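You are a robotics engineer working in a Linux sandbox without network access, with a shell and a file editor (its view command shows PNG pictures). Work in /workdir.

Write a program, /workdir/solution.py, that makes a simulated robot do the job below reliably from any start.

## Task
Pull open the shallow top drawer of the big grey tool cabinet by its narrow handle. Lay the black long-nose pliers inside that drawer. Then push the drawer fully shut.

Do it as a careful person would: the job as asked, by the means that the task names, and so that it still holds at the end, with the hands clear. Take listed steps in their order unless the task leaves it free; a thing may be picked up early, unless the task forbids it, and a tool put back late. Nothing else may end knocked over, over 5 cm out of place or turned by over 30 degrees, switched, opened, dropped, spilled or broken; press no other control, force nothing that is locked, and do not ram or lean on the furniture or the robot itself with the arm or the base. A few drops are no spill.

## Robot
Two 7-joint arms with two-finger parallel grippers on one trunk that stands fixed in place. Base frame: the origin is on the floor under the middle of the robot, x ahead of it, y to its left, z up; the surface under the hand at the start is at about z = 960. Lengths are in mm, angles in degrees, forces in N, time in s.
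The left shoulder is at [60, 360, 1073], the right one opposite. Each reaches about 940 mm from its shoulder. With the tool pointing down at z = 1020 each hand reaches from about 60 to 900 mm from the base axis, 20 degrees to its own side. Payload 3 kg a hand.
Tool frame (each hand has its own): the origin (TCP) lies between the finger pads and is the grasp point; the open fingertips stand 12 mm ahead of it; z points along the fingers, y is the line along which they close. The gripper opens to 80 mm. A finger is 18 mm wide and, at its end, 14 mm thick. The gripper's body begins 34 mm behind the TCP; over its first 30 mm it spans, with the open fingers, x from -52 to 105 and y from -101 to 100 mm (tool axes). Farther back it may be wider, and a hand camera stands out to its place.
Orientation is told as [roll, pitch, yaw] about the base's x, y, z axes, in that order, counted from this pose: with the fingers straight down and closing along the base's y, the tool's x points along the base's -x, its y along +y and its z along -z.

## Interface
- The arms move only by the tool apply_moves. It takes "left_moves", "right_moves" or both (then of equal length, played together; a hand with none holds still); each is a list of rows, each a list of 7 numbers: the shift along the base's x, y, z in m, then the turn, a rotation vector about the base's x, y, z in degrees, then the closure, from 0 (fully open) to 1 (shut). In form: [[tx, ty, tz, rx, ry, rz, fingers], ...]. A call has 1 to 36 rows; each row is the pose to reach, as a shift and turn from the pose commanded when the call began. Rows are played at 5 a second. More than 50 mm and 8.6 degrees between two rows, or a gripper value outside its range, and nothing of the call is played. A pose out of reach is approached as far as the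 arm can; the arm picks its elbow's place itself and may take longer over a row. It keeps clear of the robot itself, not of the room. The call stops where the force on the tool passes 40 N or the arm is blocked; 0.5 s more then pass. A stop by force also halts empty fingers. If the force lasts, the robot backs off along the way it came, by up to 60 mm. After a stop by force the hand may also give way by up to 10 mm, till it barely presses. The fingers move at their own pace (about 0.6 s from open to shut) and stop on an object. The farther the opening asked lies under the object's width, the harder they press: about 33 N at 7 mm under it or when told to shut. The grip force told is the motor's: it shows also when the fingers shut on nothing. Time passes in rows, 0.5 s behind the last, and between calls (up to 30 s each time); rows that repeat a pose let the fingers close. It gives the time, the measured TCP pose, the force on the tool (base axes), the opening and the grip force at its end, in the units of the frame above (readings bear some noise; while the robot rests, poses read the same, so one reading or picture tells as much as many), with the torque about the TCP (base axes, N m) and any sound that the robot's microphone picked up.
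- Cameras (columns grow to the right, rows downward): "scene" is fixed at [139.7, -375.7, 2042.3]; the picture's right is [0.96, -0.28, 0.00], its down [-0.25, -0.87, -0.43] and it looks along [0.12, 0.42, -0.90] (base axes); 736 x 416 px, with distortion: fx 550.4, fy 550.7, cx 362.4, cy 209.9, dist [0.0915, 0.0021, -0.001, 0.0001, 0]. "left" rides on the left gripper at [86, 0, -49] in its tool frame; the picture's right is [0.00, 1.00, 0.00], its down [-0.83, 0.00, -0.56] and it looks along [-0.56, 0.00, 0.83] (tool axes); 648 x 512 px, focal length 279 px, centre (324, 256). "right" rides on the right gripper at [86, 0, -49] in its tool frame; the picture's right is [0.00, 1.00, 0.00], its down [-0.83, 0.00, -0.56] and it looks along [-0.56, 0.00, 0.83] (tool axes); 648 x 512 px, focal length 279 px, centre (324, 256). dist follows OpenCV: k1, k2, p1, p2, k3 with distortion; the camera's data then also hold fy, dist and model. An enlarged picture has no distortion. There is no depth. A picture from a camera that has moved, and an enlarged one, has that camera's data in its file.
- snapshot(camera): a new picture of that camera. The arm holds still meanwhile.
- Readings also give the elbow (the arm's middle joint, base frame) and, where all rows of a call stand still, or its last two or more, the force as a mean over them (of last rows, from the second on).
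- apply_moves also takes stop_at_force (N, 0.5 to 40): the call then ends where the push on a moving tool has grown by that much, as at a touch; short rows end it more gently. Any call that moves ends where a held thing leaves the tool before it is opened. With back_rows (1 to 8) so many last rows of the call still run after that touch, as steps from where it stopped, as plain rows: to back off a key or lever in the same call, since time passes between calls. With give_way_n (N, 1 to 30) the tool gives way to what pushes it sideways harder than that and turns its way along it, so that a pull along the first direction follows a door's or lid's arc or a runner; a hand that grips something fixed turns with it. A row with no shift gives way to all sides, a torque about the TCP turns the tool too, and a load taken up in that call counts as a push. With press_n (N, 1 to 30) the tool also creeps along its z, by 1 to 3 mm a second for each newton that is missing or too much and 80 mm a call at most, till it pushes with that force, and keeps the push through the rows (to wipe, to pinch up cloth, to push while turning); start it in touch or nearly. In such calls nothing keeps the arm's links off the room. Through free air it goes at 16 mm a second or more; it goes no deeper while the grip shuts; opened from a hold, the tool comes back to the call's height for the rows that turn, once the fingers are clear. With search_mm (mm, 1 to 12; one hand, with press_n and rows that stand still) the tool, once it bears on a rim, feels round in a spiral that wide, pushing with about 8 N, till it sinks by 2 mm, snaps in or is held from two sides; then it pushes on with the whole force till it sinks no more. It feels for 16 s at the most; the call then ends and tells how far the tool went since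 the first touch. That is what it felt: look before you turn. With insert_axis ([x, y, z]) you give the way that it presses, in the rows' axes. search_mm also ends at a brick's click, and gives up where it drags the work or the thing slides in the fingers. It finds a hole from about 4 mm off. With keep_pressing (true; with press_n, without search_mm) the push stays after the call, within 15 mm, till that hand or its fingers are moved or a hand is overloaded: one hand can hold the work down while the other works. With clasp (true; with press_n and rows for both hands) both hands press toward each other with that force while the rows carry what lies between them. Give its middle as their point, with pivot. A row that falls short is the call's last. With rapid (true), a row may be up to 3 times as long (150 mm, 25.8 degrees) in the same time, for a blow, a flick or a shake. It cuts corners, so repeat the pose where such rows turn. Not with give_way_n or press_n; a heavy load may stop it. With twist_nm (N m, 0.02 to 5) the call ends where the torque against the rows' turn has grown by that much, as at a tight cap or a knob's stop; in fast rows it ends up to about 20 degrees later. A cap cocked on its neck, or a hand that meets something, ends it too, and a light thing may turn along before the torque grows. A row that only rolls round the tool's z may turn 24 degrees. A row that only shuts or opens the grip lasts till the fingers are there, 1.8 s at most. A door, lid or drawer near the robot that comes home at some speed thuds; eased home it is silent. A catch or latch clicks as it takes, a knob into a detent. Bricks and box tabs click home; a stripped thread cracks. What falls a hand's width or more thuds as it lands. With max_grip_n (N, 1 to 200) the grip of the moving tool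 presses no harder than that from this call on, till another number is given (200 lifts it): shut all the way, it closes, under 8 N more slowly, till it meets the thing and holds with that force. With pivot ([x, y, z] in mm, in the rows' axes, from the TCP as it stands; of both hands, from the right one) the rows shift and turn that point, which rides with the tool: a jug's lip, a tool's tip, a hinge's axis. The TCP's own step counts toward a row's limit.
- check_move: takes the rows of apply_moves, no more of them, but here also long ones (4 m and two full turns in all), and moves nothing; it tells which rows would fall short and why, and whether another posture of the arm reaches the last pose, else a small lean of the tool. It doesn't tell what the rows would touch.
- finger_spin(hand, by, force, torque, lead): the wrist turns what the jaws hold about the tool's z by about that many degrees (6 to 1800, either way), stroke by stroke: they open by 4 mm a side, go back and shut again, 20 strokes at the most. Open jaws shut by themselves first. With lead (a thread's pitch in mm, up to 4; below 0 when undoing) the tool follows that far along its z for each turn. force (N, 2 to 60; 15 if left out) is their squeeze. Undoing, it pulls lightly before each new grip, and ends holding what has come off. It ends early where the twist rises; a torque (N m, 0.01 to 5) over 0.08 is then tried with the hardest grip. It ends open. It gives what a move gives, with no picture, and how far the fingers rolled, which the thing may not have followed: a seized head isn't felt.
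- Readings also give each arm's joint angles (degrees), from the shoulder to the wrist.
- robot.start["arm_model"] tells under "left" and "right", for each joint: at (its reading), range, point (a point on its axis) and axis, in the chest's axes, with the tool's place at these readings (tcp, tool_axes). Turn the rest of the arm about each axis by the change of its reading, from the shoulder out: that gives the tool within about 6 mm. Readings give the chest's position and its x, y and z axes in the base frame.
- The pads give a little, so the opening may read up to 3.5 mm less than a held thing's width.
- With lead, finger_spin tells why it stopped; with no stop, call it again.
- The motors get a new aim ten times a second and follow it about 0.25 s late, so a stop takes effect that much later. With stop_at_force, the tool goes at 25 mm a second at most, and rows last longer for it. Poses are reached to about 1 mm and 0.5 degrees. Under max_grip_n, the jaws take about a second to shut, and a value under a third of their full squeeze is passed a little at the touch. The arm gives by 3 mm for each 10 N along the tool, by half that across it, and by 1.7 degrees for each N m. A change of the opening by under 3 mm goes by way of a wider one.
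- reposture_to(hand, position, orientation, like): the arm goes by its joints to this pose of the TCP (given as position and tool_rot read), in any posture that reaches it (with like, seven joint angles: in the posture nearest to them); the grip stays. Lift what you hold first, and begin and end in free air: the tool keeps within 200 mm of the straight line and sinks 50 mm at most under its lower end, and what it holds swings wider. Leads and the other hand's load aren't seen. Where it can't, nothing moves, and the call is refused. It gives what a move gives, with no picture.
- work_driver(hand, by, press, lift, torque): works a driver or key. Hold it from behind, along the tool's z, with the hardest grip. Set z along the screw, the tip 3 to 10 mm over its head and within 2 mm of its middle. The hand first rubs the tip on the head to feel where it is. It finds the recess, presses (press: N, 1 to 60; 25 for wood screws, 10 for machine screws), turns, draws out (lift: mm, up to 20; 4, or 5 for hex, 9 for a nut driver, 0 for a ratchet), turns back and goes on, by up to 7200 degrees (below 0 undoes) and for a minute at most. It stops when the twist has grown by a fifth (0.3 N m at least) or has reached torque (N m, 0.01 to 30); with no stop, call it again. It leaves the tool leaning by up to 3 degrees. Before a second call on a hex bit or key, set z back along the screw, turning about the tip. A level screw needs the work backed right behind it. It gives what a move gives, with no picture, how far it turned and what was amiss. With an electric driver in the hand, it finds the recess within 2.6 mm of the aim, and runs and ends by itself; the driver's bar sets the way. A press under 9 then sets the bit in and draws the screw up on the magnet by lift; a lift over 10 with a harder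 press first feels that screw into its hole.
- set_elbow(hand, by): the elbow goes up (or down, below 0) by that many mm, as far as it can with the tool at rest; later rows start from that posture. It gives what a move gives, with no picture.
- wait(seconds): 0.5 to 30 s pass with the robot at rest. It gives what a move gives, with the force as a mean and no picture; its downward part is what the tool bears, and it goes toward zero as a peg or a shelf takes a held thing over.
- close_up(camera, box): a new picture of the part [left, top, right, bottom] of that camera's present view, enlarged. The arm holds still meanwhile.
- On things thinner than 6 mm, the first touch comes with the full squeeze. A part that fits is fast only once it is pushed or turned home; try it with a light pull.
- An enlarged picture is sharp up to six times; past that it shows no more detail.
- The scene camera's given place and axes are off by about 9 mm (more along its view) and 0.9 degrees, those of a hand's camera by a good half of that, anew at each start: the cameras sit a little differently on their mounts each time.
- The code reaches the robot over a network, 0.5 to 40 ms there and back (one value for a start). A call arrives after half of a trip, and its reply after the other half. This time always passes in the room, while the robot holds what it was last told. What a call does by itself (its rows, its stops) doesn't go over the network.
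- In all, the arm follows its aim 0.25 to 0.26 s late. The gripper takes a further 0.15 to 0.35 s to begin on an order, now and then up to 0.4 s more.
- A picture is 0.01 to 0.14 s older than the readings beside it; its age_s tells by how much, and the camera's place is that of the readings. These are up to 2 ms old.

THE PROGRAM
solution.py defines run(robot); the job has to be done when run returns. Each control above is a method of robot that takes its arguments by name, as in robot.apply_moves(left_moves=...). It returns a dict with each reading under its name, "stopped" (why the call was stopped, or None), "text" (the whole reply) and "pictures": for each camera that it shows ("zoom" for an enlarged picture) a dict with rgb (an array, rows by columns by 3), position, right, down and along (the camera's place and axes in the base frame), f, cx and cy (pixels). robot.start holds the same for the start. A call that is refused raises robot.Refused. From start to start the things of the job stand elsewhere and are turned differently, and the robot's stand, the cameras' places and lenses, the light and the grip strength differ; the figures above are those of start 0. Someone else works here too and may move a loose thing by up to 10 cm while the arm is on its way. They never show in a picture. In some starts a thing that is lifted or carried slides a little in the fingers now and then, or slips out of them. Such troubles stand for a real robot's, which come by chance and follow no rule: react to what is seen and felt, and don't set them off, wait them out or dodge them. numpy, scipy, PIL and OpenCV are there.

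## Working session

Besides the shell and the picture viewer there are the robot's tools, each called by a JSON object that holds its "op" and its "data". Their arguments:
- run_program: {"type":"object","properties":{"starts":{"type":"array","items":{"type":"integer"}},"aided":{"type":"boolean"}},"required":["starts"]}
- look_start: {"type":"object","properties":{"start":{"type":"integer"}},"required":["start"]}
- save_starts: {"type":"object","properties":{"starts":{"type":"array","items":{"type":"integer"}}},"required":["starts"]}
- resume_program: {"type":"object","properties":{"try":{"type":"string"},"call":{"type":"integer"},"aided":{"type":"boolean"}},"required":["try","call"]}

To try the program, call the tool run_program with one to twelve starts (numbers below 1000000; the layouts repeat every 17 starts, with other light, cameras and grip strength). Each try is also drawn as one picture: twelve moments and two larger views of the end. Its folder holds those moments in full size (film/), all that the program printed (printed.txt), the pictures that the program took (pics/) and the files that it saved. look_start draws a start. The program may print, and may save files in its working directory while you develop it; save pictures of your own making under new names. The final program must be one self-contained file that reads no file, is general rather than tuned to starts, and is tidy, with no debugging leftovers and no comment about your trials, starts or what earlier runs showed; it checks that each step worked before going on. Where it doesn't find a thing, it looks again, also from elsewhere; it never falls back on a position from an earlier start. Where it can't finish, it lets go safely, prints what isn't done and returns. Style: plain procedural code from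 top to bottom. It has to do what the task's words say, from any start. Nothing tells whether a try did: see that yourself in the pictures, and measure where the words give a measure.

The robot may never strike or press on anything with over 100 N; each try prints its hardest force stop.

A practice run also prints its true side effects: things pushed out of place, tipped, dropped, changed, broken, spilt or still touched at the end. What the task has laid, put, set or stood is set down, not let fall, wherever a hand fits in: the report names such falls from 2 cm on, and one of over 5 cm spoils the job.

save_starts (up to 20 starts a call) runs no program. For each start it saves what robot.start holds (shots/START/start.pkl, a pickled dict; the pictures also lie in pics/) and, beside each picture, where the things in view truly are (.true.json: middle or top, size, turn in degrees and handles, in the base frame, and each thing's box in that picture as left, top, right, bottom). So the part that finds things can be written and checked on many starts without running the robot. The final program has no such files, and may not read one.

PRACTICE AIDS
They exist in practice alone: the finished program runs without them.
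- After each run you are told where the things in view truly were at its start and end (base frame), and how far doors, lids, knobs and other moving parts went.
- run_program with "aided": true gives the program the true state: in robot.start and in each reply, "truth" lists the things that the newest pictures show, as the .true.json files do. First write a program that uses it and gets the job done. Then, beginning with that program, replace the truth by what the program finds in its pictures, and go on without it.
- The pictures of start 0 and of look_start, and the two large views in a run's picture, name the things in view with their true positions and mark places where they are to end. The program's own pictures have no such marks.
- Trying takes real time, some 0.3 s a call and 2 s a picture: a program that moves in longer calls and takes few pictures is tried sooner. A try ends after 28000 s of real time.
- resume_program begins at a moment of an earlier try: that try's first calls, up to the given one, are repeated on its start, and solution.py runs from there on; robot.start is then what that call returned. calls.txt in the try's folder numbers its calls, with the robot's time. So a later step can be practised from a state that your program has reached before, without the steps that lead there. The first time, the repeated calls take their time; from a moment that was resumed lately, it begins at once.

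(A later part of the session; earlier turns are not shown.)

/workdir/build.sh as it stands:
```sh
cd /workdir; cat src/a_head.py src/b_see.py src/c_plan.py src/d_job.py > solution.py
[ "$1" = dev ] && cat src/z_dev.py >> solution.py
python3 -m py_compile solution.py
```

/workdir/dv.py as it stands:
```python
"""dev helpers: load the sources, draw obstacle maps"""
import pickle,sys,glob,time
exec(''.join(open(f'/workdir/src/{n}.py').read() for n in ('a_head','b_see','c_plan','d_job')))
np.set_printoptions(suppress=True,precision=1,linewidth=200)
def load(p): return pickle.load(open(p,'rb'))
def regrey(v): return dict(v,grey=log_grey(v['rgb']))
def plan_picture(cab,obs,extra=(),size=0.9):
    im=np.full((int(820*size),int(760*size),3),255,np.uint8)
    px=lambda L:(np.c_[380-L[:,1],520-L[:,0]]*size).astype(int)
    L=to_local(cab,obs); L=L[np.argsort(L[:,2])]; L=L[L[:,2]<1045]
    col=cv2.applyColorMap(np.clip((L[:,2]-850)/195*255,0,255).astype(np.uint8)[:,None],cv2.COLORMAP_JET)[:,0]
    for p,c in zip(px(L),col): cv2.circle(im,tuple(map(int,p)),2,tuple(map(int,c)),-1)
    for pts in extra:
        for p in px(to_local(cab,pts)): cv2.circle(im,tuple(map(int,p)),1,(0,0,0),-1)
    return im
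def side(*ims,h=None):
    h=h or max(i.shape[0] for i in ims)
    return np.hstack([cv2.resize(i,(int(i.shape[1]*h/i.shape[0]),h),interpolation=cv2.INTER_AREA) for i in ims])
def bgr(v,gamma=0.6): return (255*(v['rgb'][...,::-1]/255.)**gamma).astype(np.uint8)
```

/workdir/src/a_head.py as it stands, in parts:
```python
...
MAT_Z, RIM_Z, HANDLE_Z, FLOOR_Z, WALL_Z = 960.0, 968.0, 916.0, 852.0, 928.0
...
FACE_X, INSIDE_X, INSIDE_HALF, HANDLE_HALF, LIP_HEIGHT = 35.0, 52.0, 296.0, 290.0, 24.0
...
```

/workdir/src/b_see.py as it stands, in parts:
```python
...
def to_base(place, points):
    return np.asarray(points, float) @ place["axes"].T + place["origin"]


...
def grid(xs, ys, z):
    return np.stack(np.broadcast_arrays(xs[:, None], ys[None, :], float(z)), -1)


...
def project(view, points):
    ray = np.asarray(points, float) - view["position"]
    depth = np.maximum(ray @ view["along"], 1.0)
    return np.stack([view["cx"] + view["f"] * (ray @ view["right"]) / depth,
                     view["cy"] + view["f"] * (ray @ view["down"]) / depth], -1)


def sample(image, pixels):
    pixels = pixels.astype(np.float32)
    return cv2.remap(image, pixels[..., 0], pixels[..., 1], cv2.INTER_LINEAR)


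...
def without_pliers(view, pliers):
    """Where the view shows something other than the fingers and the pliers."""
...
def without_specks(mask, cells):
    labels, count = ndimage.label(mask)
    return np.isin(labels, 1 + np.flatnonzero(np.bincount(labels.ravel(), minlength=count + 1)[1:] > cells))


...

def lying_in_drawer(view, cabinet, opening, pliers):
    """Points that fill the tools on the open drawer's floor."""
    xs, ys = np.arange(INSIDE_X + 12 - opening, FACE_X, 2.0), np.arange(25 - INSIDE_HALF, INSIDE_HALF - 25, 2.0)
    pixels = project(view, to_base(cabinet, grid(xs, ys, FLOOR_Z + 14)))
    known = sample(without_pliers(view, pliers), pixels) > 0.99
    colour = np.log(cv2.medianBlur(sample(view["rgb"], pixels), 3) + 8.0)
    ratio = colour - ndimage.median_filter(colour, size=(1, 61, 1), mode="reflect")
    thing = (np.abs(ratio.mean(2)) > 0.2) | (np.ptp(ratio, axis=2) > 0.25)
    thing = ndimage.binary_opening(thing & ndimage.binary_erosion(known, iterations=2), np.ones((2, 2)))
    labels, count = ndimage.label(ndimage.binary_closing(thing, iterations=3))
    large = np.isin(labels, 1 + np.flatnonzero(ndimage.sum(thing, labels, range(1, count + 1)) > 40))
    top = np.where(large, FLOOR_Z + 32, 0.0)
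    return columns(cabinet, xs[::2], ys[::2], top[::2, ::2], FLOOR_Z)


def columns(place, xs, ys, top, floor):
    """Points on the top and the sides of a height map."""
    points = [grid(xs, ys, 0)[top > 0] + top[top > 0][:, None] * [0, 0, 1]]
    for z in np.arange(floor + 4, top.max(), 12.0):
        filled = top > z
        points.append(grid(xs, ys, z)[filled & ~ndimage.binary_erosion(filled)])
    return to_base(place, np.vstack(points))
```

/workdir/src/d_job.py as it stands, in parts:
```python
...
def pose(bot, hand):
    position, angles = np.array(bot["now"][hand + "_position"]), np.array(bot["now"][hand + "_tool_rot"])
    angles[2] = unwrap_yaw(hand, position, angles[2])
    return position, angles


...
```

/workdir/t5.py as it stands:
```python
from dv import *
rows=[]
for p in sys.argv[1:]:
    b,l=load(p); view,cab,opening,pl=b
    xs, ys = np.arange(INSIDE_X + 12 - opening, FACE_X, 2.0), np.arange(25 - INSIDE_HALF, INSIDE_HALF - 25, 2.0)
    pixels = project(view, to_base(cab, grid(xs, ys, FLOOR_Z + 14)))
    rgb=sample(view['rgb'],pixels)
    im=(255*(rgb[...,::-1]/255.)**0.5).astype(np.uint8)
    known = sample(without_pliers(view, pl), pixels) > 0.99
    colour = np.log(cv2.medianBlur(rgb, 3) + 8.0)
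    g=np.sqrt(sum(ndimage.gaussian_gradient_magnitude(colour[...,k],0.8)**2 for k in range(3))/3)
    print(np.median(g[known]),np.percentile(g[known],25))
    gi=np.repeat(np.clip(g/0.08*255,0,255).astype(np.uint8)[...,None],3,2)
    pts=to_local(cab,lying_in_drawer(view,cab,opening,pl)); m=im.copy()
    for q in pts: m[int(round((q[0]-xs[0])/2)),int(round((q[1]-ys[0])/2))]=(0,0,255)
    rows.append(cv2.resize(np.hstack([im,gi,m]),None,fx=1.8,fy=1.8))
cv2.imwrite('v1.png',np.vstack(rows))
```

View /workdir/v1.png

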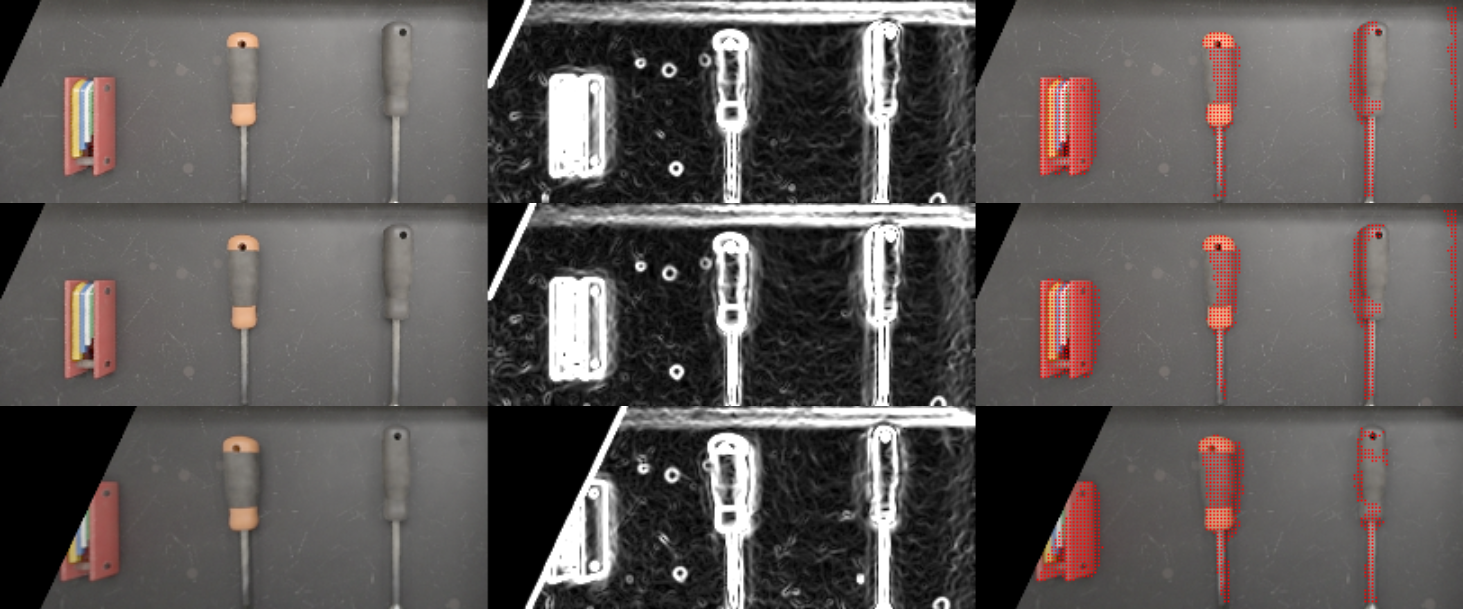

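```bash
cd /workdir && python3 - <<'E'
s=open('src/b_see.py').read()
a=s.index('def lying_in_drawer'); b=s.index('def columns')
s=s[:a]+'''def lying_in_drawer(view, cabinet, opening, pliers):
    """Points that fill the tools on the open drawer's floor, and the floor that is out of sight."""
    xs, ys = np.arange(INSIDE_X + 12 - opening, FACE_X, 2.0), np.arange(25 - INSIDE_HALF, INSIDE_HALF - 25, 2.0)
    pixels = project(view, to_base(cabinet, grid(xs, ys, FLOOR_Z + 14)))
    known = sample(without_pliers(view, pliers), pixels) > 0.99
    colour = np.log(cv2.medianBlur(sample(view["rgb"], pixels), 3) + 8.0)
    ratio = colour - ndimage.median_filter(colour, size=(1, 61, 1), mode="reflect")
    stands_out = ndimage.binary_opening((np.abs(ratio.mean(2)) > 0.25) | (np.ptp(ratio, axis=2) > 0.25), np.ones((2, 2)))
    edges = np.abs(ndimage.gaussian_filter(colour.mean(2), (1.5, 0.8), order=(0, 1)))
    thing = (stands_out | (edges > 0.04 + 3 * np.median(edges))) & ndimage.binary_erosion(known, iterations=3, border_value=1)
    thing = ndimage.binary_fill_holes(ndimage.binary_closing(without_specks(thing, 40), iterations=4))
    top = np.where(thing | (sample(view["clear"], pixels) < 0.99), FLOOR_Z + 32, 0.0)
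    return columns(cabinet, xs[::2], ys[::2], top[::2, ::2], FLOOR_Z)


'''+s[b:]
open('src/b_see.py','w').write(s)
E
python3 t5.py runs/008_start1/*lying*; ./build.sh dev
```

```text
0.01302905471594187 0.007709284043623481
0.01331409241545297 0.007983048406324286
0.014271215680108647 0.008820678560045002
```

View /workdir/v1.png

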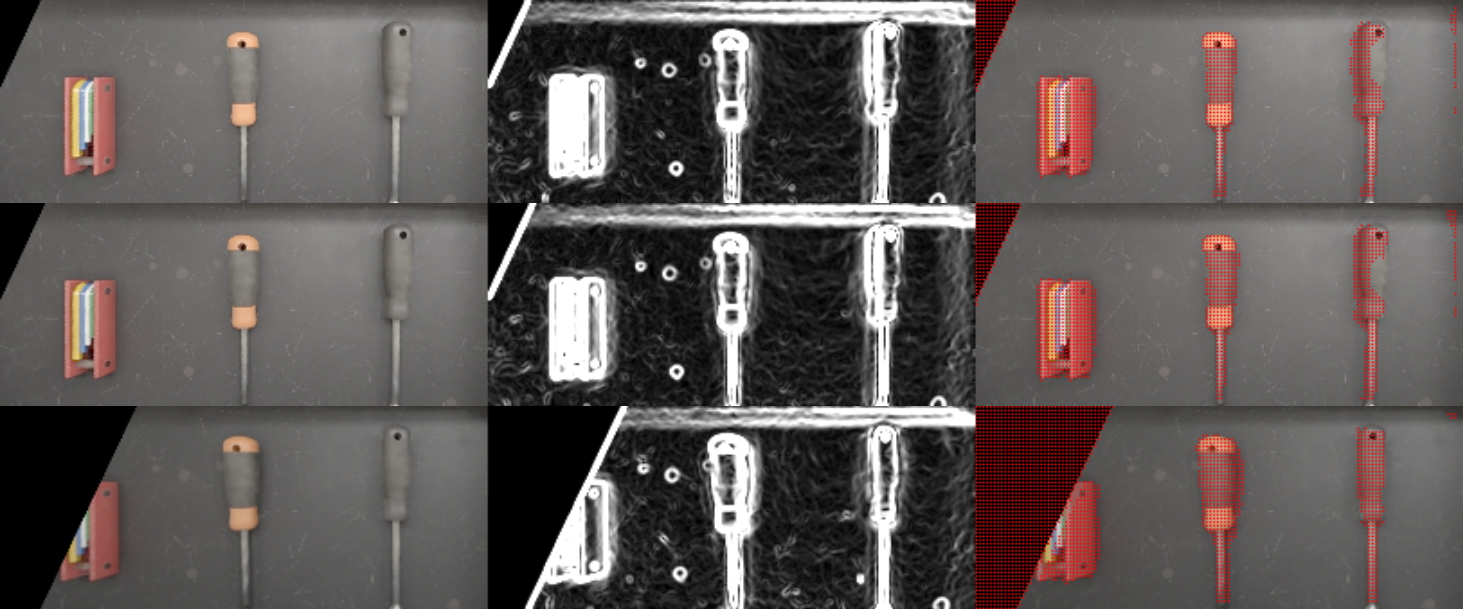

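{"op": "run_program", "data": {"starts": [1,3,9], "aided": true}}

```text
start 1: the program ran to its end; ended at 306 s after 165 calls; force stops 0; side effects: none; picture: runs/009_start1/film.png
truly, at the start (base frame, mm): top tool cabinet drawer middle [601.0, -130.0, 872.0], slid to 0.0 (shut 0.0, open 375.0); long-nose pliers middle [734.0, 67.0, 966.0], turned 157.0 degrees; hand brush middle [560.0, -224.0, 999.0], turned -90.0 degrees; dustpan middle [760.0, -274.0, 992.0], turned -90.0 degrees; pliers handle middle [734.0, 43.0, 966.0], turned to -0.0 degrees (shut 0.0, open 30.0); second tool cabinet drawer middle [601.0, -130.0, 779.0], slid to 0.0 (shut 0.0, open 375.0)
truly, at the end (base frame, mm): top tool cabinet drawer middle [348.0, -130.0, 872.0], slid to 253.2 (shut 0.0, open 375.0); long-nose pliers middle [669.0, 167.0, 966.0], turned -170.0 degrees; top tool cabinet drawer inside top [438.0, -130.0, 852.0], turned -90.0 degrees; hand brush middle [560.0, -224.0, 999.0], turned -90.0 degrees
truly, parts that move: top tool cabinet drawer slides from 0 (shut) to 375 (open) mm: 0 at the start, 0 to 253.2 on the way, 253.2 at the end; pliers handle turns from 0 (shut) to 30 (open) degrees: -0 at the start, -0 to 0.4 on the way, -0 at the end; second tool cabinet drawer slides from 0 (shut) to 375 (open) mm: 0 at the start, 0 to 0 on the way, 0 at the end; third tool cabinet drawer slides from 0 (shut) to 375 (open) mm: 0 at the start, 0 to 0 on the way, 0 at the end; fourth tool cabinet drawer slides from 0 (shut) to 375 (open) mm: 0 at the start, 0 to 0 on the way, 0 at the end; top right small parts cabinet drawer slides from 0 (shut) to 117 (open) mm: 0 at the start, 0 to 0 on the way, 0 at the end; middle right small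 parts cabinet drawer slides from 0 (shut) to 117 (open) mm: 0 at the start, 0 to 0 on the way, 0 at the end; bottom right small parts cabinet drawer slides from 0 (shut) to 117 (open) mm: 0 at the start, 0 to 0 on the way, 0 at the end
The pliers slipped out of the fingers; looking for them.
The pliers slipped out of the fingers; looking for them.
The pliers slipped out of the fingers; looking for them.
The pliers slipped out of the fingers; looking for them.
The pliers slipped out of the fingers; looking for them.
The pliers slipped out of the fingers; looking for them.
The pliers slipped out of the fingers; looking for them.
Stopped because no free place for the pliers was found in the drawer. Not done: lay the pliers in it, shut the drawer.

start 3: the program ran to its end; ended at 279 s after 136 calls; force stops 7, the hardest at 50 N; side effects: none; picture: runs/009_start3/film.png
truly, at the start (base frame, mm): top tool cabinet drawer middle [701.0, -130.0, 872.0], slid to 0.0 (shut 0.0, open 375.0); long-nose pliers middle [820.0, 166.0, 966.0], turned 9.0 degrees; hand brush middle [660.0, -65.0, 999.0], turned -90.0 degrees; pliers handle middle [808.0, 187.0, 966.0], turned to 0.3 degrees (shut 0.0, open 30.0); dustpan middle [860.0, -115.0, 992.0], turned -90.0 degrees; pinion gear middle [906.0, 387.0, 912.0], turned 83.0 degrees; pinion gear middle [903.0, 412.0, 912.0], turned -9.0 degrees; pinion gear middle [933.0, 383.0, 912.0], turned -37.0 degrees; pinion gear middle [908.0, 443.0, 912.0], turned 115.0 degrees; second tool cabinet drawer middle [701.0, -130.0, 779.0], slid to 0.0 (shut 0.0, open 375.0); pinion gear middle [937.0, 413.0, 912.0], turned -113.0 degrees; top right small parts cabinet drawer middle [950.0, 413.0, 925.0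], slid to 0.0 (shut 0.0, open 117.0)
truly, at the end (base frame, mm): top tool cabinet drawer middle [413.0, -130.0, 872.0], slid to 287.7 (shut 0.0, open 375.0); long-nose pliers middle [789.0, 169.0, 966.0], turned 14.0 degrees; top tool cabinet drawer inside top [503.0, -130.0, 852.0], turned -90.0 degrees
truly, parts that move: top tool cabinet drawer slides from 0 (shut) to 375 (open) mm: 0 at the start, 0 to 287.7 on the way, 287.7 at the end; pliers handle turns from 0 (shut) to 30 (open) degrees: 0.3 at the start, -0 to 0.3 on the way, 0 at the end; second tool cabinet drawer slides from 0 (shut) to 375 (open) mm: 0 at the start, 0 to 0 on the way, 0 at the end; top right small parts cabinet drawer slides from 0 (shut) to 117 (open) mm: 0 at the start, 0 to 0 on the way, 0 at the end; third tool cabinet drawer slides from 0 (shut) to 375 (open) mm: 0 at the start, 0 to 0 on the way, 0 at the end; fourth tool cabinet drawer slides from 0 (shut) to 375 (open) mm: 0 at the start, 0 to 0 on the way, 0 at the end; middle right small parts cabinet drawer slides from 0 (shut) to 117 (open) mm: 0 at the start, 0 to 0 on the way, 0 at the end
The pliers slipped out of the fingers; looking for them.
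The pliers slipped out of the fingers; looking for them.
The pliers slipped out of the fingers; looking for them.
The pliers slipped out of the fingers; looking for them.
The pliers slipped out of the fingers; looking for them.
Stopped because the left hand did not get to [ 809.  188. 1070.]. Not done: lay the pliers in it, shut the drawer.

start 9: the program ran to its end; ended at 137 s after 60 calls; force stops 0; side effects: none; picture: runs/009_start9/film.png
truly, at the start (base frame, mm): top tool cabinet drawer middle [751.0, -130.0, 872.0], slid to 0.0 (shut 0.0, open 375.0); long-nose pliers middle [788.0, 111.0, 966.0], turned -147.0 degrees; hand brush middle [710.0, -140.0, 999.0], turned -90.0 degrees; pliers handle middle [807.0, 98.0, 966.0], turned to -0.0 degrees (shut 0.0, open 30.0)
truly, at the end (base frame, mm): top tool cabinet drawer middle [751.0, -130.0, 872.0], slid to -0.0 (shut 0.0, open 375.0); long-nose pliers middle [795.0, -42.0, 858.0], turned -180.0 degrees; hand brush middle [710.0, -140.0, 999.0], turned -90.0 degrees
truly, parts that move: top tool cabinet drawer slides from 0 (shut) to 375 (open) mm: 0 at the start, 0 to 288.3 on the way, -0 at the end; pliers handle turns from 0 (shut) to 30 (open) degrees: -0 at the start, -0 to -0 on the way, -0 at the end; second tool cabinet drawer slides from 0 (shut) to 375 (open) mm: 0 at the start, 0 to 0 on the way, 0 at the end; third tool cabinet drawer slides from 0 (shut) to 375 (open) mm: 0 at the start, 0 to 0 on the way, 0 at the end; fourth tool cabinet drawer slides from 0 (shut) to 375 (open) mm: 0 at the start, 0 to 0 on the way, 0 at the end; top right small parts cabinet drawer slides from 0 (shut) to 117 (open) mm: 0 at the start, 0 to 0 on the way, 0 at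 the end; middle right small parts cabinet drawer slides from 0 (shut) to 117 (open) mm: 0 at the start, 0 to 0 on the way, 0 at the end; parts scale tare button slides from 0 (shut) to 2 (open) mm: -0 at the start, -0 to -0 on the way, -0 at the end
Done: the pliers lie in the top drawer and it is shut.
```

```bash
cd /workdir && cat > lg.sh <<'E'
#!/bin/bash
# lg.sh run [from-pattern]: condensed log
grep -v -e 'search_mat' -e 'search_drawer' -e 'standing_on' -e 'lying_in' -e crossing runs/$1/log.txt | sed -e 's/ q\[[^]]*\]//' -e 's/the force on the tool changed by as much as was asked.*/TOUCH/' -e 's/; the commanded pose.*//' | cut -c1-${2:-170}
E
chmod +x lg.sh; ./lg.sh 009_start1 | grep -e 'lifting' -e 'held thing' -e take_pl -e ' g[1-5][0-9]\.' -e plan_ -e feel_ -e search_near | sed -n 8,200p | cut -c1-150
```

```text
      71.3 l n3 [717.3, 64.0, 973.2] [0.0, -0.1, -23.7] F[0.4, 0.4, 0.0] g42.3 
*take_pliers -> {origin:[696.9  73.9 966.5], yaw:156.52, spread:0.00, score:0.83}
  *plan_laying -> [[348.8 -39.1 865.2], [ 0.  -0.1 -0.3]]
      74.3 l n4 [717.2, 64.6, 1070.8] [0.0, -0.3, -23.7] F[0.5, 0.7, 0.4] g0.0 ['stopped in row 4 (left hand): the held thing left the tool
*lifting_pinches -> [{cost:0.08, hand:left, how:[[-22, 0, 43, 0.00], 180, 0, 0], gap:69, position:[704.4  66.9 973.5], angles:[  0.    0.  -32.2]}, {c
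  *search_near -> {origin:[688.4  78.2 966.5], yaw:147.84, spread:0.15, score:0.84}
  *feel_down -> 0.30
  *search_near -> {origin:[690.5  77.2 966.5], yaw:147.74, spread:0.53, score:0.84}
      101.3 l n3 [707.2, 66.1, 973.3] [-0.1, -0.2, -32.1] F[0.2, 0.3, -0.7] g42.4 
*take_pliers -> {origin:[688.4  78.2 966.5], yaw:147.84, spread:0.15, score:0.84}
  *plan_laying -> [[354.7 -49.2 865.3], [ 0.  -0.2 -0.3]]
      103.6 l n4 [707.2, 65.4, 1059.6] [-0.2, -0.3, -32.1] F[-0.7, -0.2, 0.3] g0.2 ['stopped in row 4 (left hand): the held thing left the tool
*lifting_pinches -> [{cost:0.04, hand:left, how:[[-22, 0, 43, 0.00], 180, 0, 0], gap:69, position:[714.5 112.6 973.5], angles:[  0.    0.  -16.3]}, {c
  *search_near -> {origin:[696.7 118.2 966.5], yaw:163.94, spread:0.18, score:0.81}
  *feel_down -> 0.50
  *search_near -> {origin:[699.5 117.4 966.5], yaw:163.94, spread:0.49, score:0.80}
      132.8 l n3 [717.3, 112.4, 973.8] [-0.3, 0.1, -16.0] F[0.4, 0.4, 0.1] g41.9 
*take_pliers -> {origin:[696.7 118.2 966.5], yaw:163.94, spread:0.18, score:0.81}
  *plan_laying -> [[348.7 -49.1 865.8], [ 0.   0.1 -0.3]]
      135.2 l n4 [716.8, 111.8, 1062.1] [-0.3, -0.2, -15.9] F[-0.9, -0.5, 0.1] g0.0 ['heard: thud', 'stopped in row 4 (left hand): the held thing left
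*lifting_pinches -> [{cost:0.05, hand:left, how:[[-22, 0, 43, 0.00], 180, 0, 0], gap:69, position:[706.7 106.  973.5], angles:[  0.    0.  -18.1]}, {c
  *search_near -> {origin:[688.  113.1 966.5], yaw:162.04, spread:0.00, score:0.80}
  *feel_down -> 0.40
  *search_near -> {origin:[691.8 112.1 966.5], yaw:161.98, spread:0.48, score:0.79}
      165.3 l n3 [709.3, 104.8, 974.4] [0.1, 0.2, -18.1] F[0.1, -0.2, 0.5] g41.9 
*take_pliers -> {origin:[688.  113.1 966.5], yaw:162.04, spread:0.00, score:0.80}
  *plan_laying -> [[348.8 -39.1 866.4], [ 0.   0.2 -0.3]]
      168.5 l n4 [709.6, 106.0, 1072.1] [0.1, 0.0, -18.2] F[-0.4, 0.5, 0.8] g0.0 ['stopped in row 4 (left hand): the held thing left the tool
*lifting_pinches -> [{cost:0.01, hand:left, how:[[-22, 0, 43, 0.00], 180, 0, 0], gap:69, position:[692.5 114.1 973.5], angles:[ 0.   0.  -5.9]}, {cost
  *search_near -> {origin:[673.6 116.6 966.5], yaw:174.07, spread:0.00, score:0.80}
  *feel_down -> 0.40
  *search_near -> {origin:[677.3 115.9 966.5], yaw:174.41, spread:0.78, score:0.79}
      200.3 l n3 [694.7, 114.4, 973.9] [-0.1, 0.0, -5.8] F[-0.3, -0.3, -0.3] g41.2 
*take_pliers -> {origin:[673.6 116.6 966.5], yaw:174.07, spread:0.00, score:0.80}
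  *plan_laying -> [[348.8 -39.1 865.9], [ 0.   0.  -0.3]]
      203.3 l n4 [694.9, 114.9, 1060.3] [0.0, -0.2, -5.8] F[0.6, 0.8, 1.0] g0.0 ['stopped in row 4 (left hand): the held thing left the tool
*lifting_pinches -> [{cost:0.03, hand:left, how:[[-22, 0, 43, 0.00], 180, 0, 0], gap:69, position:[681.5 111.6 973.5], angles:[  0.    0.  -10.3]}, {c
  *search_near -> {origin:[662.9 115.5 966.5], yaw:169.66, spread:0.00, score:0.81}
  *feel_down -> 0.20
  *search_near -> {origin:[666.3 114.4 966.5], yaw:169.96, spread:0.58, score:0.80}
      233.6 l n3 [685.0, 112.4, 974.4] [0.2, -0.2, -10.1] F[-0.1, 0.7, 2.6] g41.7 
*take_pliers -> {origin:[662.9 115.5 966.5], yaw:169.66, spread:0.00, score:0.81}
  *plan_laying -> [[348.8 -39.1 866.4], [ 0.  -0.2 -0.3]]
      236.7 l n4 [685.6, 112.6, 1065.8] [0.1, -0.3, -10.2] F[-0.5, 0.9, -0.6] g0.0 ['heard: thud', 'stopped in row 4 (left hand): the held thing left 
*lifting_pinches -> [{cost:0.02, hand:left, how:[[-22, 0, 43, 0.00], 180, 0, 0], gap:69, position:[663.9 110.1 973.5], angles:[ 0.   0.  -9.9]}, {cost
  *search_near -> {origin:[645.3 114.8 966.5], yaw:169.65, spread:0.00, score:0.79}
  *feel_down -> 0.30
  *search_near -> {origin:[648.4 113.8 966.5], yaw:169.84, spread:0.41, score:0.81}
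      266.3 l n3 [666.3, 111.3, 974.2] [0.0, -0.1, -10.3] F[-0.3, 0.5, -0.2] g41.4 
*take_pliers -> {origin:[645.3 114.8 966.5], yaw:169.65, spread:0.00, score:0.79}
  *plan_laying -> [[348.8 -39.1 866.2], [ 0.  -0.1 -0.3]]
      269.4 l n4 [665.9, 112.2, 1063.5] [0.0, -0.5, -10.7] F[0.7, -0.3, 0.7] g0.1 ['heard: thud', 'stopped in row 4 (left hand): the held thing left t
*lifting_pinches -> [{cost:0.65, hand:left, how:[[-2, 0, 23, 0.40], 180, 0, 0], gap:41, position:[632.5 152.6 973.5], angles:[0.  0.  9.3]}, {cost:0.8
  *search_near -> {origin:[633.3 151.3 966.5], yaw:-170.29, spread:0.00, score:0.83}
      288.6 l n5 [636.2, 152.0, 1018.3] [0.3, 0.3, 9.8] F[-1.1, 0.5, -0.3] g40.9 
      289.5 l n2 [634.7, 150.6, 1007.9] [0.3, 0.3, 9.8] F[0.1, -1.0, -0.5] g40.9 
      291.0 l n5 [634.4, 151.1, 983.6] [0.2, 0.3, 9.8] F[0.2, -0.5, -1.1] g40.9 
      293.1 l n9 [634.5, 150.5, 972.6] [0.2, 0.3, 9.8] F[-0.5, 0.0, -0.6] g40.9 ["stopped in row 8 (left hand): TOUCH
  *feel_down -> 0.60
      293.8 l n1 [634.0, 151.3, 973.4] [0.2, 0.3, 9.8] F[0.5, -0.1, -0.6] g40.9 
  *search_near -> {origin:[636.8 152.2 966.5], yaw:-170.27, spread:0.88, score:0.83}
      296.2 l n3 [634.0, 151.1, 973.5] [0.2, 0.3, 9.7] F[-0.3, -0.5, -0.3] g23.5 
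*take_pliers -> {origin:[633.3 151.3 966.5], yaw:-170.29, spread:0.00, score:0.83}
  *plan_laying -> None
      299.1 l n20 [634.0, 151.3, 973.3] [0.2, 0.3, 9.8] F[0.3, 0.9, -0.4] g23.4 ["stopped in row 2 (left hand): TOUCH
*feel_down -> 109.30
      300.0 l n1 [634.0, 151.3, 973.4] [0.2, 0.3, 9.8] F[-1.0, 0.1, -0.4] g39.6 
      301.1 l n3 [634.5, 150.1, 1002.9] [0.3, 0.4, 9.8] F[-0.1, 0.0, 0.1] g39.6 
      302.6 l n5 [635.6, 150.8, 1129.3] [0.1, 0.1, 9.8] F[0.2, -0.1, -0.3] g39.6 
      305.9 l n10 [399.8, 358.0, 1350.8] [0.0, 0.0, 0.3] F[-0.5, 0.1, 0.8] g39.6 
```

```bash
cd /workdir && ./lg.sh 009_start9 | sed -n '/open_drawer/,$p' | cut -c1-160; echo; ./lg.sh 009_start3 | grep -e 'lifting' -e 'held thing' -e ' n3 .* g[1-5][0-9]\.' -e plan_ -e feel_ -e 'stopped in' | grep -v TOUCH| sed -n 3,200p | cut -c1-200; ls runs/009_start1/pics | head -20
```

```text
*open_drawer -> 288.40
      47.3 l n4 [517.3, -25.3, 1148.7] [-0.2, 9.8, 0.0] F[0.0, -0.3, -0.4] g80.2 
  #truth [788.0, 111.0, 966.0] yaw -147.0 tilt 0 pivot [761.0, 83.0, 960.0] open -0.0
      48.5 l n3 [552.5, 52.2, 1189.9] [-0.2, 0.4, -0.2] F[0.5, 0.1, -0.2] g80.2 
  #truth [788.0, 111.0, 966.0] yaw -147.0 tilt 0 pivot [761.0, 83.0, 960.0] open -0.0
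      50.3 l n6 [731.0, 138.6, 1191.2] [0.1, -0.1, 0.1] F[-0.9, -0.5, 0.3] g80.2 
  #truth [788.0, 111.0, 966.0] yaw -147.0 tilt 0 pivot [761.0, 83.0, 960.0] open -0.0
*find_pliers -> [{origin:[763.2  81.2 966.5], yaw:-146.00, spread:0.25, score:0.85}, arr(11435, 3)]
*lifting_pinches -> [{cost:0.59, hand:left, how:[[-22, 0, 43, 0.00], 0, 10, 0], gap:69, position:[781.5  93.5 974.9], angles:[   0.   10. -146.]}, {cost:0.81, h
      62.3 l n21 [775.1, 95.4, 1104.9] [0.0, 10.1, -146.2] F[0.2, 0.6, 1.3] g80.2 
      63.2 l n2 [782.4, 92.0, 1050.0] [-0.1, 10.0, -146.1] F[1.5, 0.1, 0.8] g80.2 
  #truth [788.0, 111.0, 966.0] yaw -147.0 tilt 0 pivot [761.0, 83.0, 960.0] open -0.0
  *search_near -> {origin:[759.5  83.4 966.5], yaw:-146.23, spread:0.00, score:0.87}
      65.8 l n4 [778.0, 97.8, 1021.0] [0.0, 10.1, -146.1] F[0.3, 1.1, 0.0] g68.8 
      66.7 l n2 [777.3, 95.3, 1009.7] [-0.1, 10.0, -146.1] F[0.8, 0.3, 0.1] g68.8 
      68.2 l n5 [777.1, 95.3, 986.0] [-0.1, 10.0, -146.1] F[0.6, 0.1, -0.4] g68.8 
      70.6 l n10 [777.8, 94.9, 973.6] [0.0, 10.0, -146.1] F[0.8, -0.1, 1.0] g68.8 ["stopped in row 9 (left hand): TOUCH
  *feel_down -> 0.22
      71.3 l n1 [777.7, 94.9, 974.7] [0.0, 10.0, -146.1] F[-1.2, -0.2, -0.4] g68.8 
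  #truth [788.0, 111.0, 966.0] yaw -147.0 tilt 0 pivot [761.0, 83.0, 960.0] open -0.0
  *search_near -> {origin:[757.   81.2 966.5], yaw:-146.43, spread:0.00, score:0.85}
      74.3 l n3 [777.7, 94.9, 974.7] [0.0, 10.0, -146.1] F[0.0, -1.2, 0.0] g41.2 
  #truth [787.0, 112.0, 966.0] yaw -147.0 tilt 0 pivot [760.0, 84.0, 960.0] open -0.0
*take_pliers -> {origin:[759.5  83.4 966.5], yaw:-146.23, spread:0.00, score:0.87}
  *plan_laying -> [[475.4 -50.6 866.7], [   0.     8.  -180.2]]
      76.8 l n4 [776.1, 95.1, 1070.3] [0.0, 9.8, -146.0] F[0.5, -0.2, -1.4] g38.6 
      79.4 l n10 [538.1, 36.6, 1069.7] [0.3, 10.0, 179.9] F[-0.3, -0.2, -2.5] g38.2 
      80.9 l n5 [473.5, -52.5, 1049.0] [0.1, 8.0, 179.4] F[0.0, -0.6, -2.3] g38.1 
      81.8 l n2 [476.1, -51.5, 1001.9] [-0.3, 8.1, 179.9] F[-0.2, -0.6, -1.4] g38.1 
  #truth [497.0, -43.0, 989.0] yaw -179.0 tilt 33 pivot [463.0, -52.0, 1005.0] open -0.0
      87.9 l n25 [476.2, -50.6, 879.1] [-0.3, 8.1, 179.9] F[-1.0, -0.4, -1.2] g33.1 
      90.1 l n10 [475.9, -50.9, 865.6] [-0.2, 8.1, 179.9] F[1.0, 0.3, -0.9] g27.7 ["stopped in row 8 (left hand): TOUCH
  *feel_down -> 0.40
      91.2 l n1 [475.6, -51.8, 865.6] [-0.2, 8.1, 179.9] F[-0.1, -0.4, 0.4] g43.2 
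      92.4 l n3 [477.1, -51.1, 895.3] [-0.3, 8.1, 179.9] F[-0.4, 0.3, -0.3] g43.2 
*lay_in_drawer -> True
      94.5 l n8 [476.5, -50.9, 1129.9] [-0.3, 8.1, 179.9] F[0.2, -1.1, -0.3] g80.2 
      99.2 l n21 [515.6, -51.8, 1149.0] [0.1, 9.6, -15.7] F[0.5, -0.2, -0.3] g80.2 
      100.2 l n2 [519.3, -51.5, 1150.9] [0.3, 10.0, 0.0] F[-0.9, -0.2, -0.6] g80.2 
  #truth [505.0, -42.0, 858.0] yaw -180.0 tilt 0 pivot [468.0, -51.0, 853.0] open -0.0
      103.5 l n4 [546.7, 51.2, 1249.8] [-0.4, 0.2, -0.2] F[-0.2, 0.6, -0.8] g80.2 
      108.2 l n21 [494.1, -78.8, 1139.2] [82.5, -0.2, -82.4] F[-0.1, -1.2, -0.4] g0.0 
      111.5 l n13 [258.7, -120.0, 915.7] [90.1, -0.3, -90.5] F[0.6, -0.1, -0.4] g0.0 
      114.9 l n36 [285.5, -120.1, 916.5] [90.0, -0.3, -90.4] F[0.3, 0.2, 0.5] g0.0 ["stopped in row 15 (left hand): TOUCH
*touch_handle -> -288.10
      116.0 l n3 [295.1, -120.1, 916.5] [90.0, -0.2, -90.4] F[-4.1, 1.0, 0.6] g0.0 
      120.8 l n21 [541.9, -120.9, 916.1] [90.0, -0.2, -90.4] F[-4.4, 2.3, 0.5] g0.0 
      125.3 l n22 [573.7, -121.4, 916.4] [90.0, -0.2, -90.4] F[-3.4, 1.1, 1.1] g0.0 ['heard: click', "stopped in row 20 (left hand): TOUCH
      126.2 l n2 [560.1, -121.3, 916.3] [90.0, -0.3, -90.4] F[-0.1, 0.6, 0.2] g0.0 
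      128.6 l n15 [573.6, -121.1, 915.9] [90.0, -0.2, -90.4] F[-0.9, 0.0, -0.8] g0.0 ["stopped in row 9 (left hand): TOUCH
*touch_handle -> 0.01
      129.5 l n2 [554.1, -119.9, 915.8] [90.0, -0.3, -90.5] F[0.0, 1.3, -0.4] g0.0 
      134.2 l n21 [518.6, -18.0, 1193.7] [43.3, 0.0, -43.1] F[-0.4, -0.6, -0.1] g0.0 
      137.1 l n11 [545.2, 49.3, 1251.2] [0.2, 0.2, 0.1] F[0.4, 0.0, 0.3] g0.0 

  *feel_down -> 0.11
      75.8 l n3 [837.6, 191.4, 975.3] [0.4, -17.8, 7.8] F[-12.8, 19.5, 1.8] g38.7 
  *plan_laying -> [[468.3 -27.1 867.3], [ 0.  -8.  -0.1]]
      78.1 l n4 [836.9, 188.6, 978.6] [-0.4, -17.1, 7.9] F[-0.3, 1.3, 1.1] g52.7 ['stops so far: 1, the hardest at 50 N', 'stopped in row 3 (left hand): the force on the 
*lifting_pinches -> [{cost:1.96, hand:left, how:[[-22, 0, 43, 0.00], 0, -10, 0], gap:79, position:[819.2 179.6 974.9], angles:[  0.  -10.   10.3]}, {cost:2.10, hand:left,
  *feel_down -> 0.12
      110.9 l n3 [820.4, 188.4, 975.5] [0.0, -9.8, 9.9] F[-8.9, 10.7, 1.6] g46.1 ['stops so far: 1, the hardest at 50 N']
  *plan_laying -> [[462.2 -37.1 867.5], [ 0.  -8.  -0.1]]
      112.9 l n4 [819.8, 187.8, 977.1] [-0.9, -9.3, 10.0] F[-0.2, 0.3, 0.5] g59.6 ['stops so far: 2, the hardest at 50 N', 'stopped in row 3 (left hand): the force on the
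*lifting_pinches -> [{cost:1.60, hand:left, how:[[-22, 0, 43, 0.00], 0, -10, 0], gap:79, position:[814.4 183.6 974.9], angles:[  0.  -10.   12.9]}, {cost:1.78, hand:left,
  *feel_down -> 0.32
      146.9 l n3 [815.5, 188.4, 974.7] [0.3, -9.9, 12.7] F[-7.2, 9.2, 0.4] g47.7 ['stops so far: 2, the hardest at 50 N']
  *plan_laying -> [[450.2 -37.1 866.7], [ 0.  -8.  -0.1]]
      149.3 l n4 [815.5, 187.3, 979.1] [-0.8, -9.4, 12.5] F[-0.4, -0.2, 0.1] g61.2 ['stops so far: 3, the hardest at 50 N', 'stopped in row 3 (left hand): the force on th
*lifting_pinches -> [{cost:1.58, hand:left, how:[[-22, 0, 43, 0.00], 0, -10, 0], gap:79, position:[814.2 180.4 974.9], angles:[  0.  -10.   11.1]}, {cost:1.74, hand:left,
  *feel_down -> 0.22
      188.7 l n3 [814.6, 187.8, 975.8] [0.0, -9.6, 10.3] F[-5.9, 12.1, 2.1] g47.1 ['stops so far: 3, the hardest at 50 N']
  *plan_laying -> [[462.2 -37.1 867.8], [ 0.  -8.  -0.1]]
      190.9 l n4 [814.7, 187.5, 978.5] [-1.3, -8.9, 10.3] F[0.0, -0.5, -0.2] g61.9 ['stops so far: 4, the hardest at 50 N', 'stopped in row 3 (left hand): the force on th
*lifting_pinches -> [{cost:1.30, hand:left, how:[[-22, 0, 43, 0.00], 0, -10, 0], gap:79, position:[812.3 181.7 974.9], angles:[  0.  -10.   11.5]}, {cost:1.47, hand:left,
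  *feel_down -> 0.32
      227.6 l n3 [812.5, 188.2, 975.7] [0.1, -9.7, 11.3] F[-8.1, 9.0, 2.3] g47.1 ['stops so far: 4, the hardest at 50 N']
  *plan_laying -> [[462.2 -37.1 867.7], [ 0.  -8.  -0.1]]
      229.9 l n4 [812.1, 188.2, 977.7] [-0.6, -9.0, 11.2] F[0.7, 0.7, 0.2] g59.2 ['stops so far: 5, the hardest at 50 N', 'stopped in row 3 (left hand): the force on the 
*lifting_pinches -> [{cost:1.11, hand:left, how:[[-22, 0, 43, 0.00], 0, -10, 0], gap:79, position:[807.4 182.  974.9], angles:[  0.  -10.   12.9]}, {cost:1.34, hand:left,
  *feel_down -> 0.22
      267.5 l n3 [808.6, 188.2, 974.6] [-0.1, -9.6, 12.2] F[-5.2, 8.6, 0.4] g47.7 ['stops so far: 5, the hardest at 50 N']
  *plan_laying -> [[462.2 -37.1 866.6], [ 0.  -8.  -0.1]]
      269.9 l n4 [807.4, 186.8, 978.7] [-1.6, -9.0, 12.3] F[-0.2, 0.3, -0.2] g62.2 ['stops so far: 6, the hardest at 50 N', 'stopped in row 3 (left hand): the force on th
      271.0 l n4 [807.2, 191.0, 988.3] [-1.4, -8.1, 12.6] F[0.2, -0.1, 1.8] g24.0 ['stops so far: 7, the hardest at 50 N', 'stopped in row 3 (left hand): the force on the
*feel_down -> 119.70
      274.1 l n3 [806.6, 190.0, 1013.3] [-1.3, -8.0, 12.5] F[0.2, 0.1, -0.4] g15.9 ['stops so far: 7, the hardest at 50 N']
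000_left.json
000_left.png
000_right.json
000_right.png
000_scene.json
000_scene.png
002_right.json
002_right.png
004_left.json
004_left.png
027_left.json
027_left.png
029_left.json
029_left.png
031_left.json
031_left.png
034_left.json
034_left.png
041_left.json
041_left.png
```

```bash
cd /workdir && ls runs/009_start3/pics/*left.png | head -12 | xargs -n1 basename | tr '\n' ' '; echo; ls runs/009_start9/pics/*left.png | xargs -n1 basename | tr '\n' ' '; echo;  ls runs/009_start1/pics/*left.png | head -12| xargs -n1 basename | tr '\n' ' '
cat > mont.py <<'E'
import sys,cv2,numpy as np
# mont.py out cols scale files...
out,cols,sc=sys.argv[1],int(sys.argv[2]),float(sys.argv[3])
ims=[]
for f in sys.argv[4:]:
    im=cv2.imread(f); im=(255*(im/255.)**0.65).astype(np.uint8)
    im=cv2.resize(im,(int(648*sc),int(512*sc)),interpolation=cv2.INTER_AREA); cv2.putText(im,f.replace('runs/','').replace('/pics',''),(4,14),0,0.45,(0,255,255),1); ims.append(im)
while len(ims)%cols: ims.append(ims[0]*0)
cv2.imwrite(out,np.vstack([np.hstack(ims[i:i+cols]) for i in range(0,len(ims),cols)]))
E
```

```text
000_left.png 004_left.png 026_left.png 029_left.png 031_left.png 034_left.png 041_left.png 044_left.png 050_left.png 052_left.png 054_left.png 057_left.png 
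000_left.png 004_left.png 025_left.png 028_left.png 030_left.png 034_left.png 041_left.png 044_left.png 050_left.png 061_left.png 
000_left.png 004_left.png 027_left.png 029_left.png 031_left.png 034_left.png 041_left.png 043_left.png 048_left.png 051_left.png 053_left.png 056_left.png 
```

```bash
cd /workdir && python3 mont.py v1.png 3 0.8 runs/009_start3/pics/{034,041,044}_left.png runs/009_start9/pics/{041,044,050}_left.png runs/009_start1/pics/{034,041,043}_left.png
```

```text
(no output)
```

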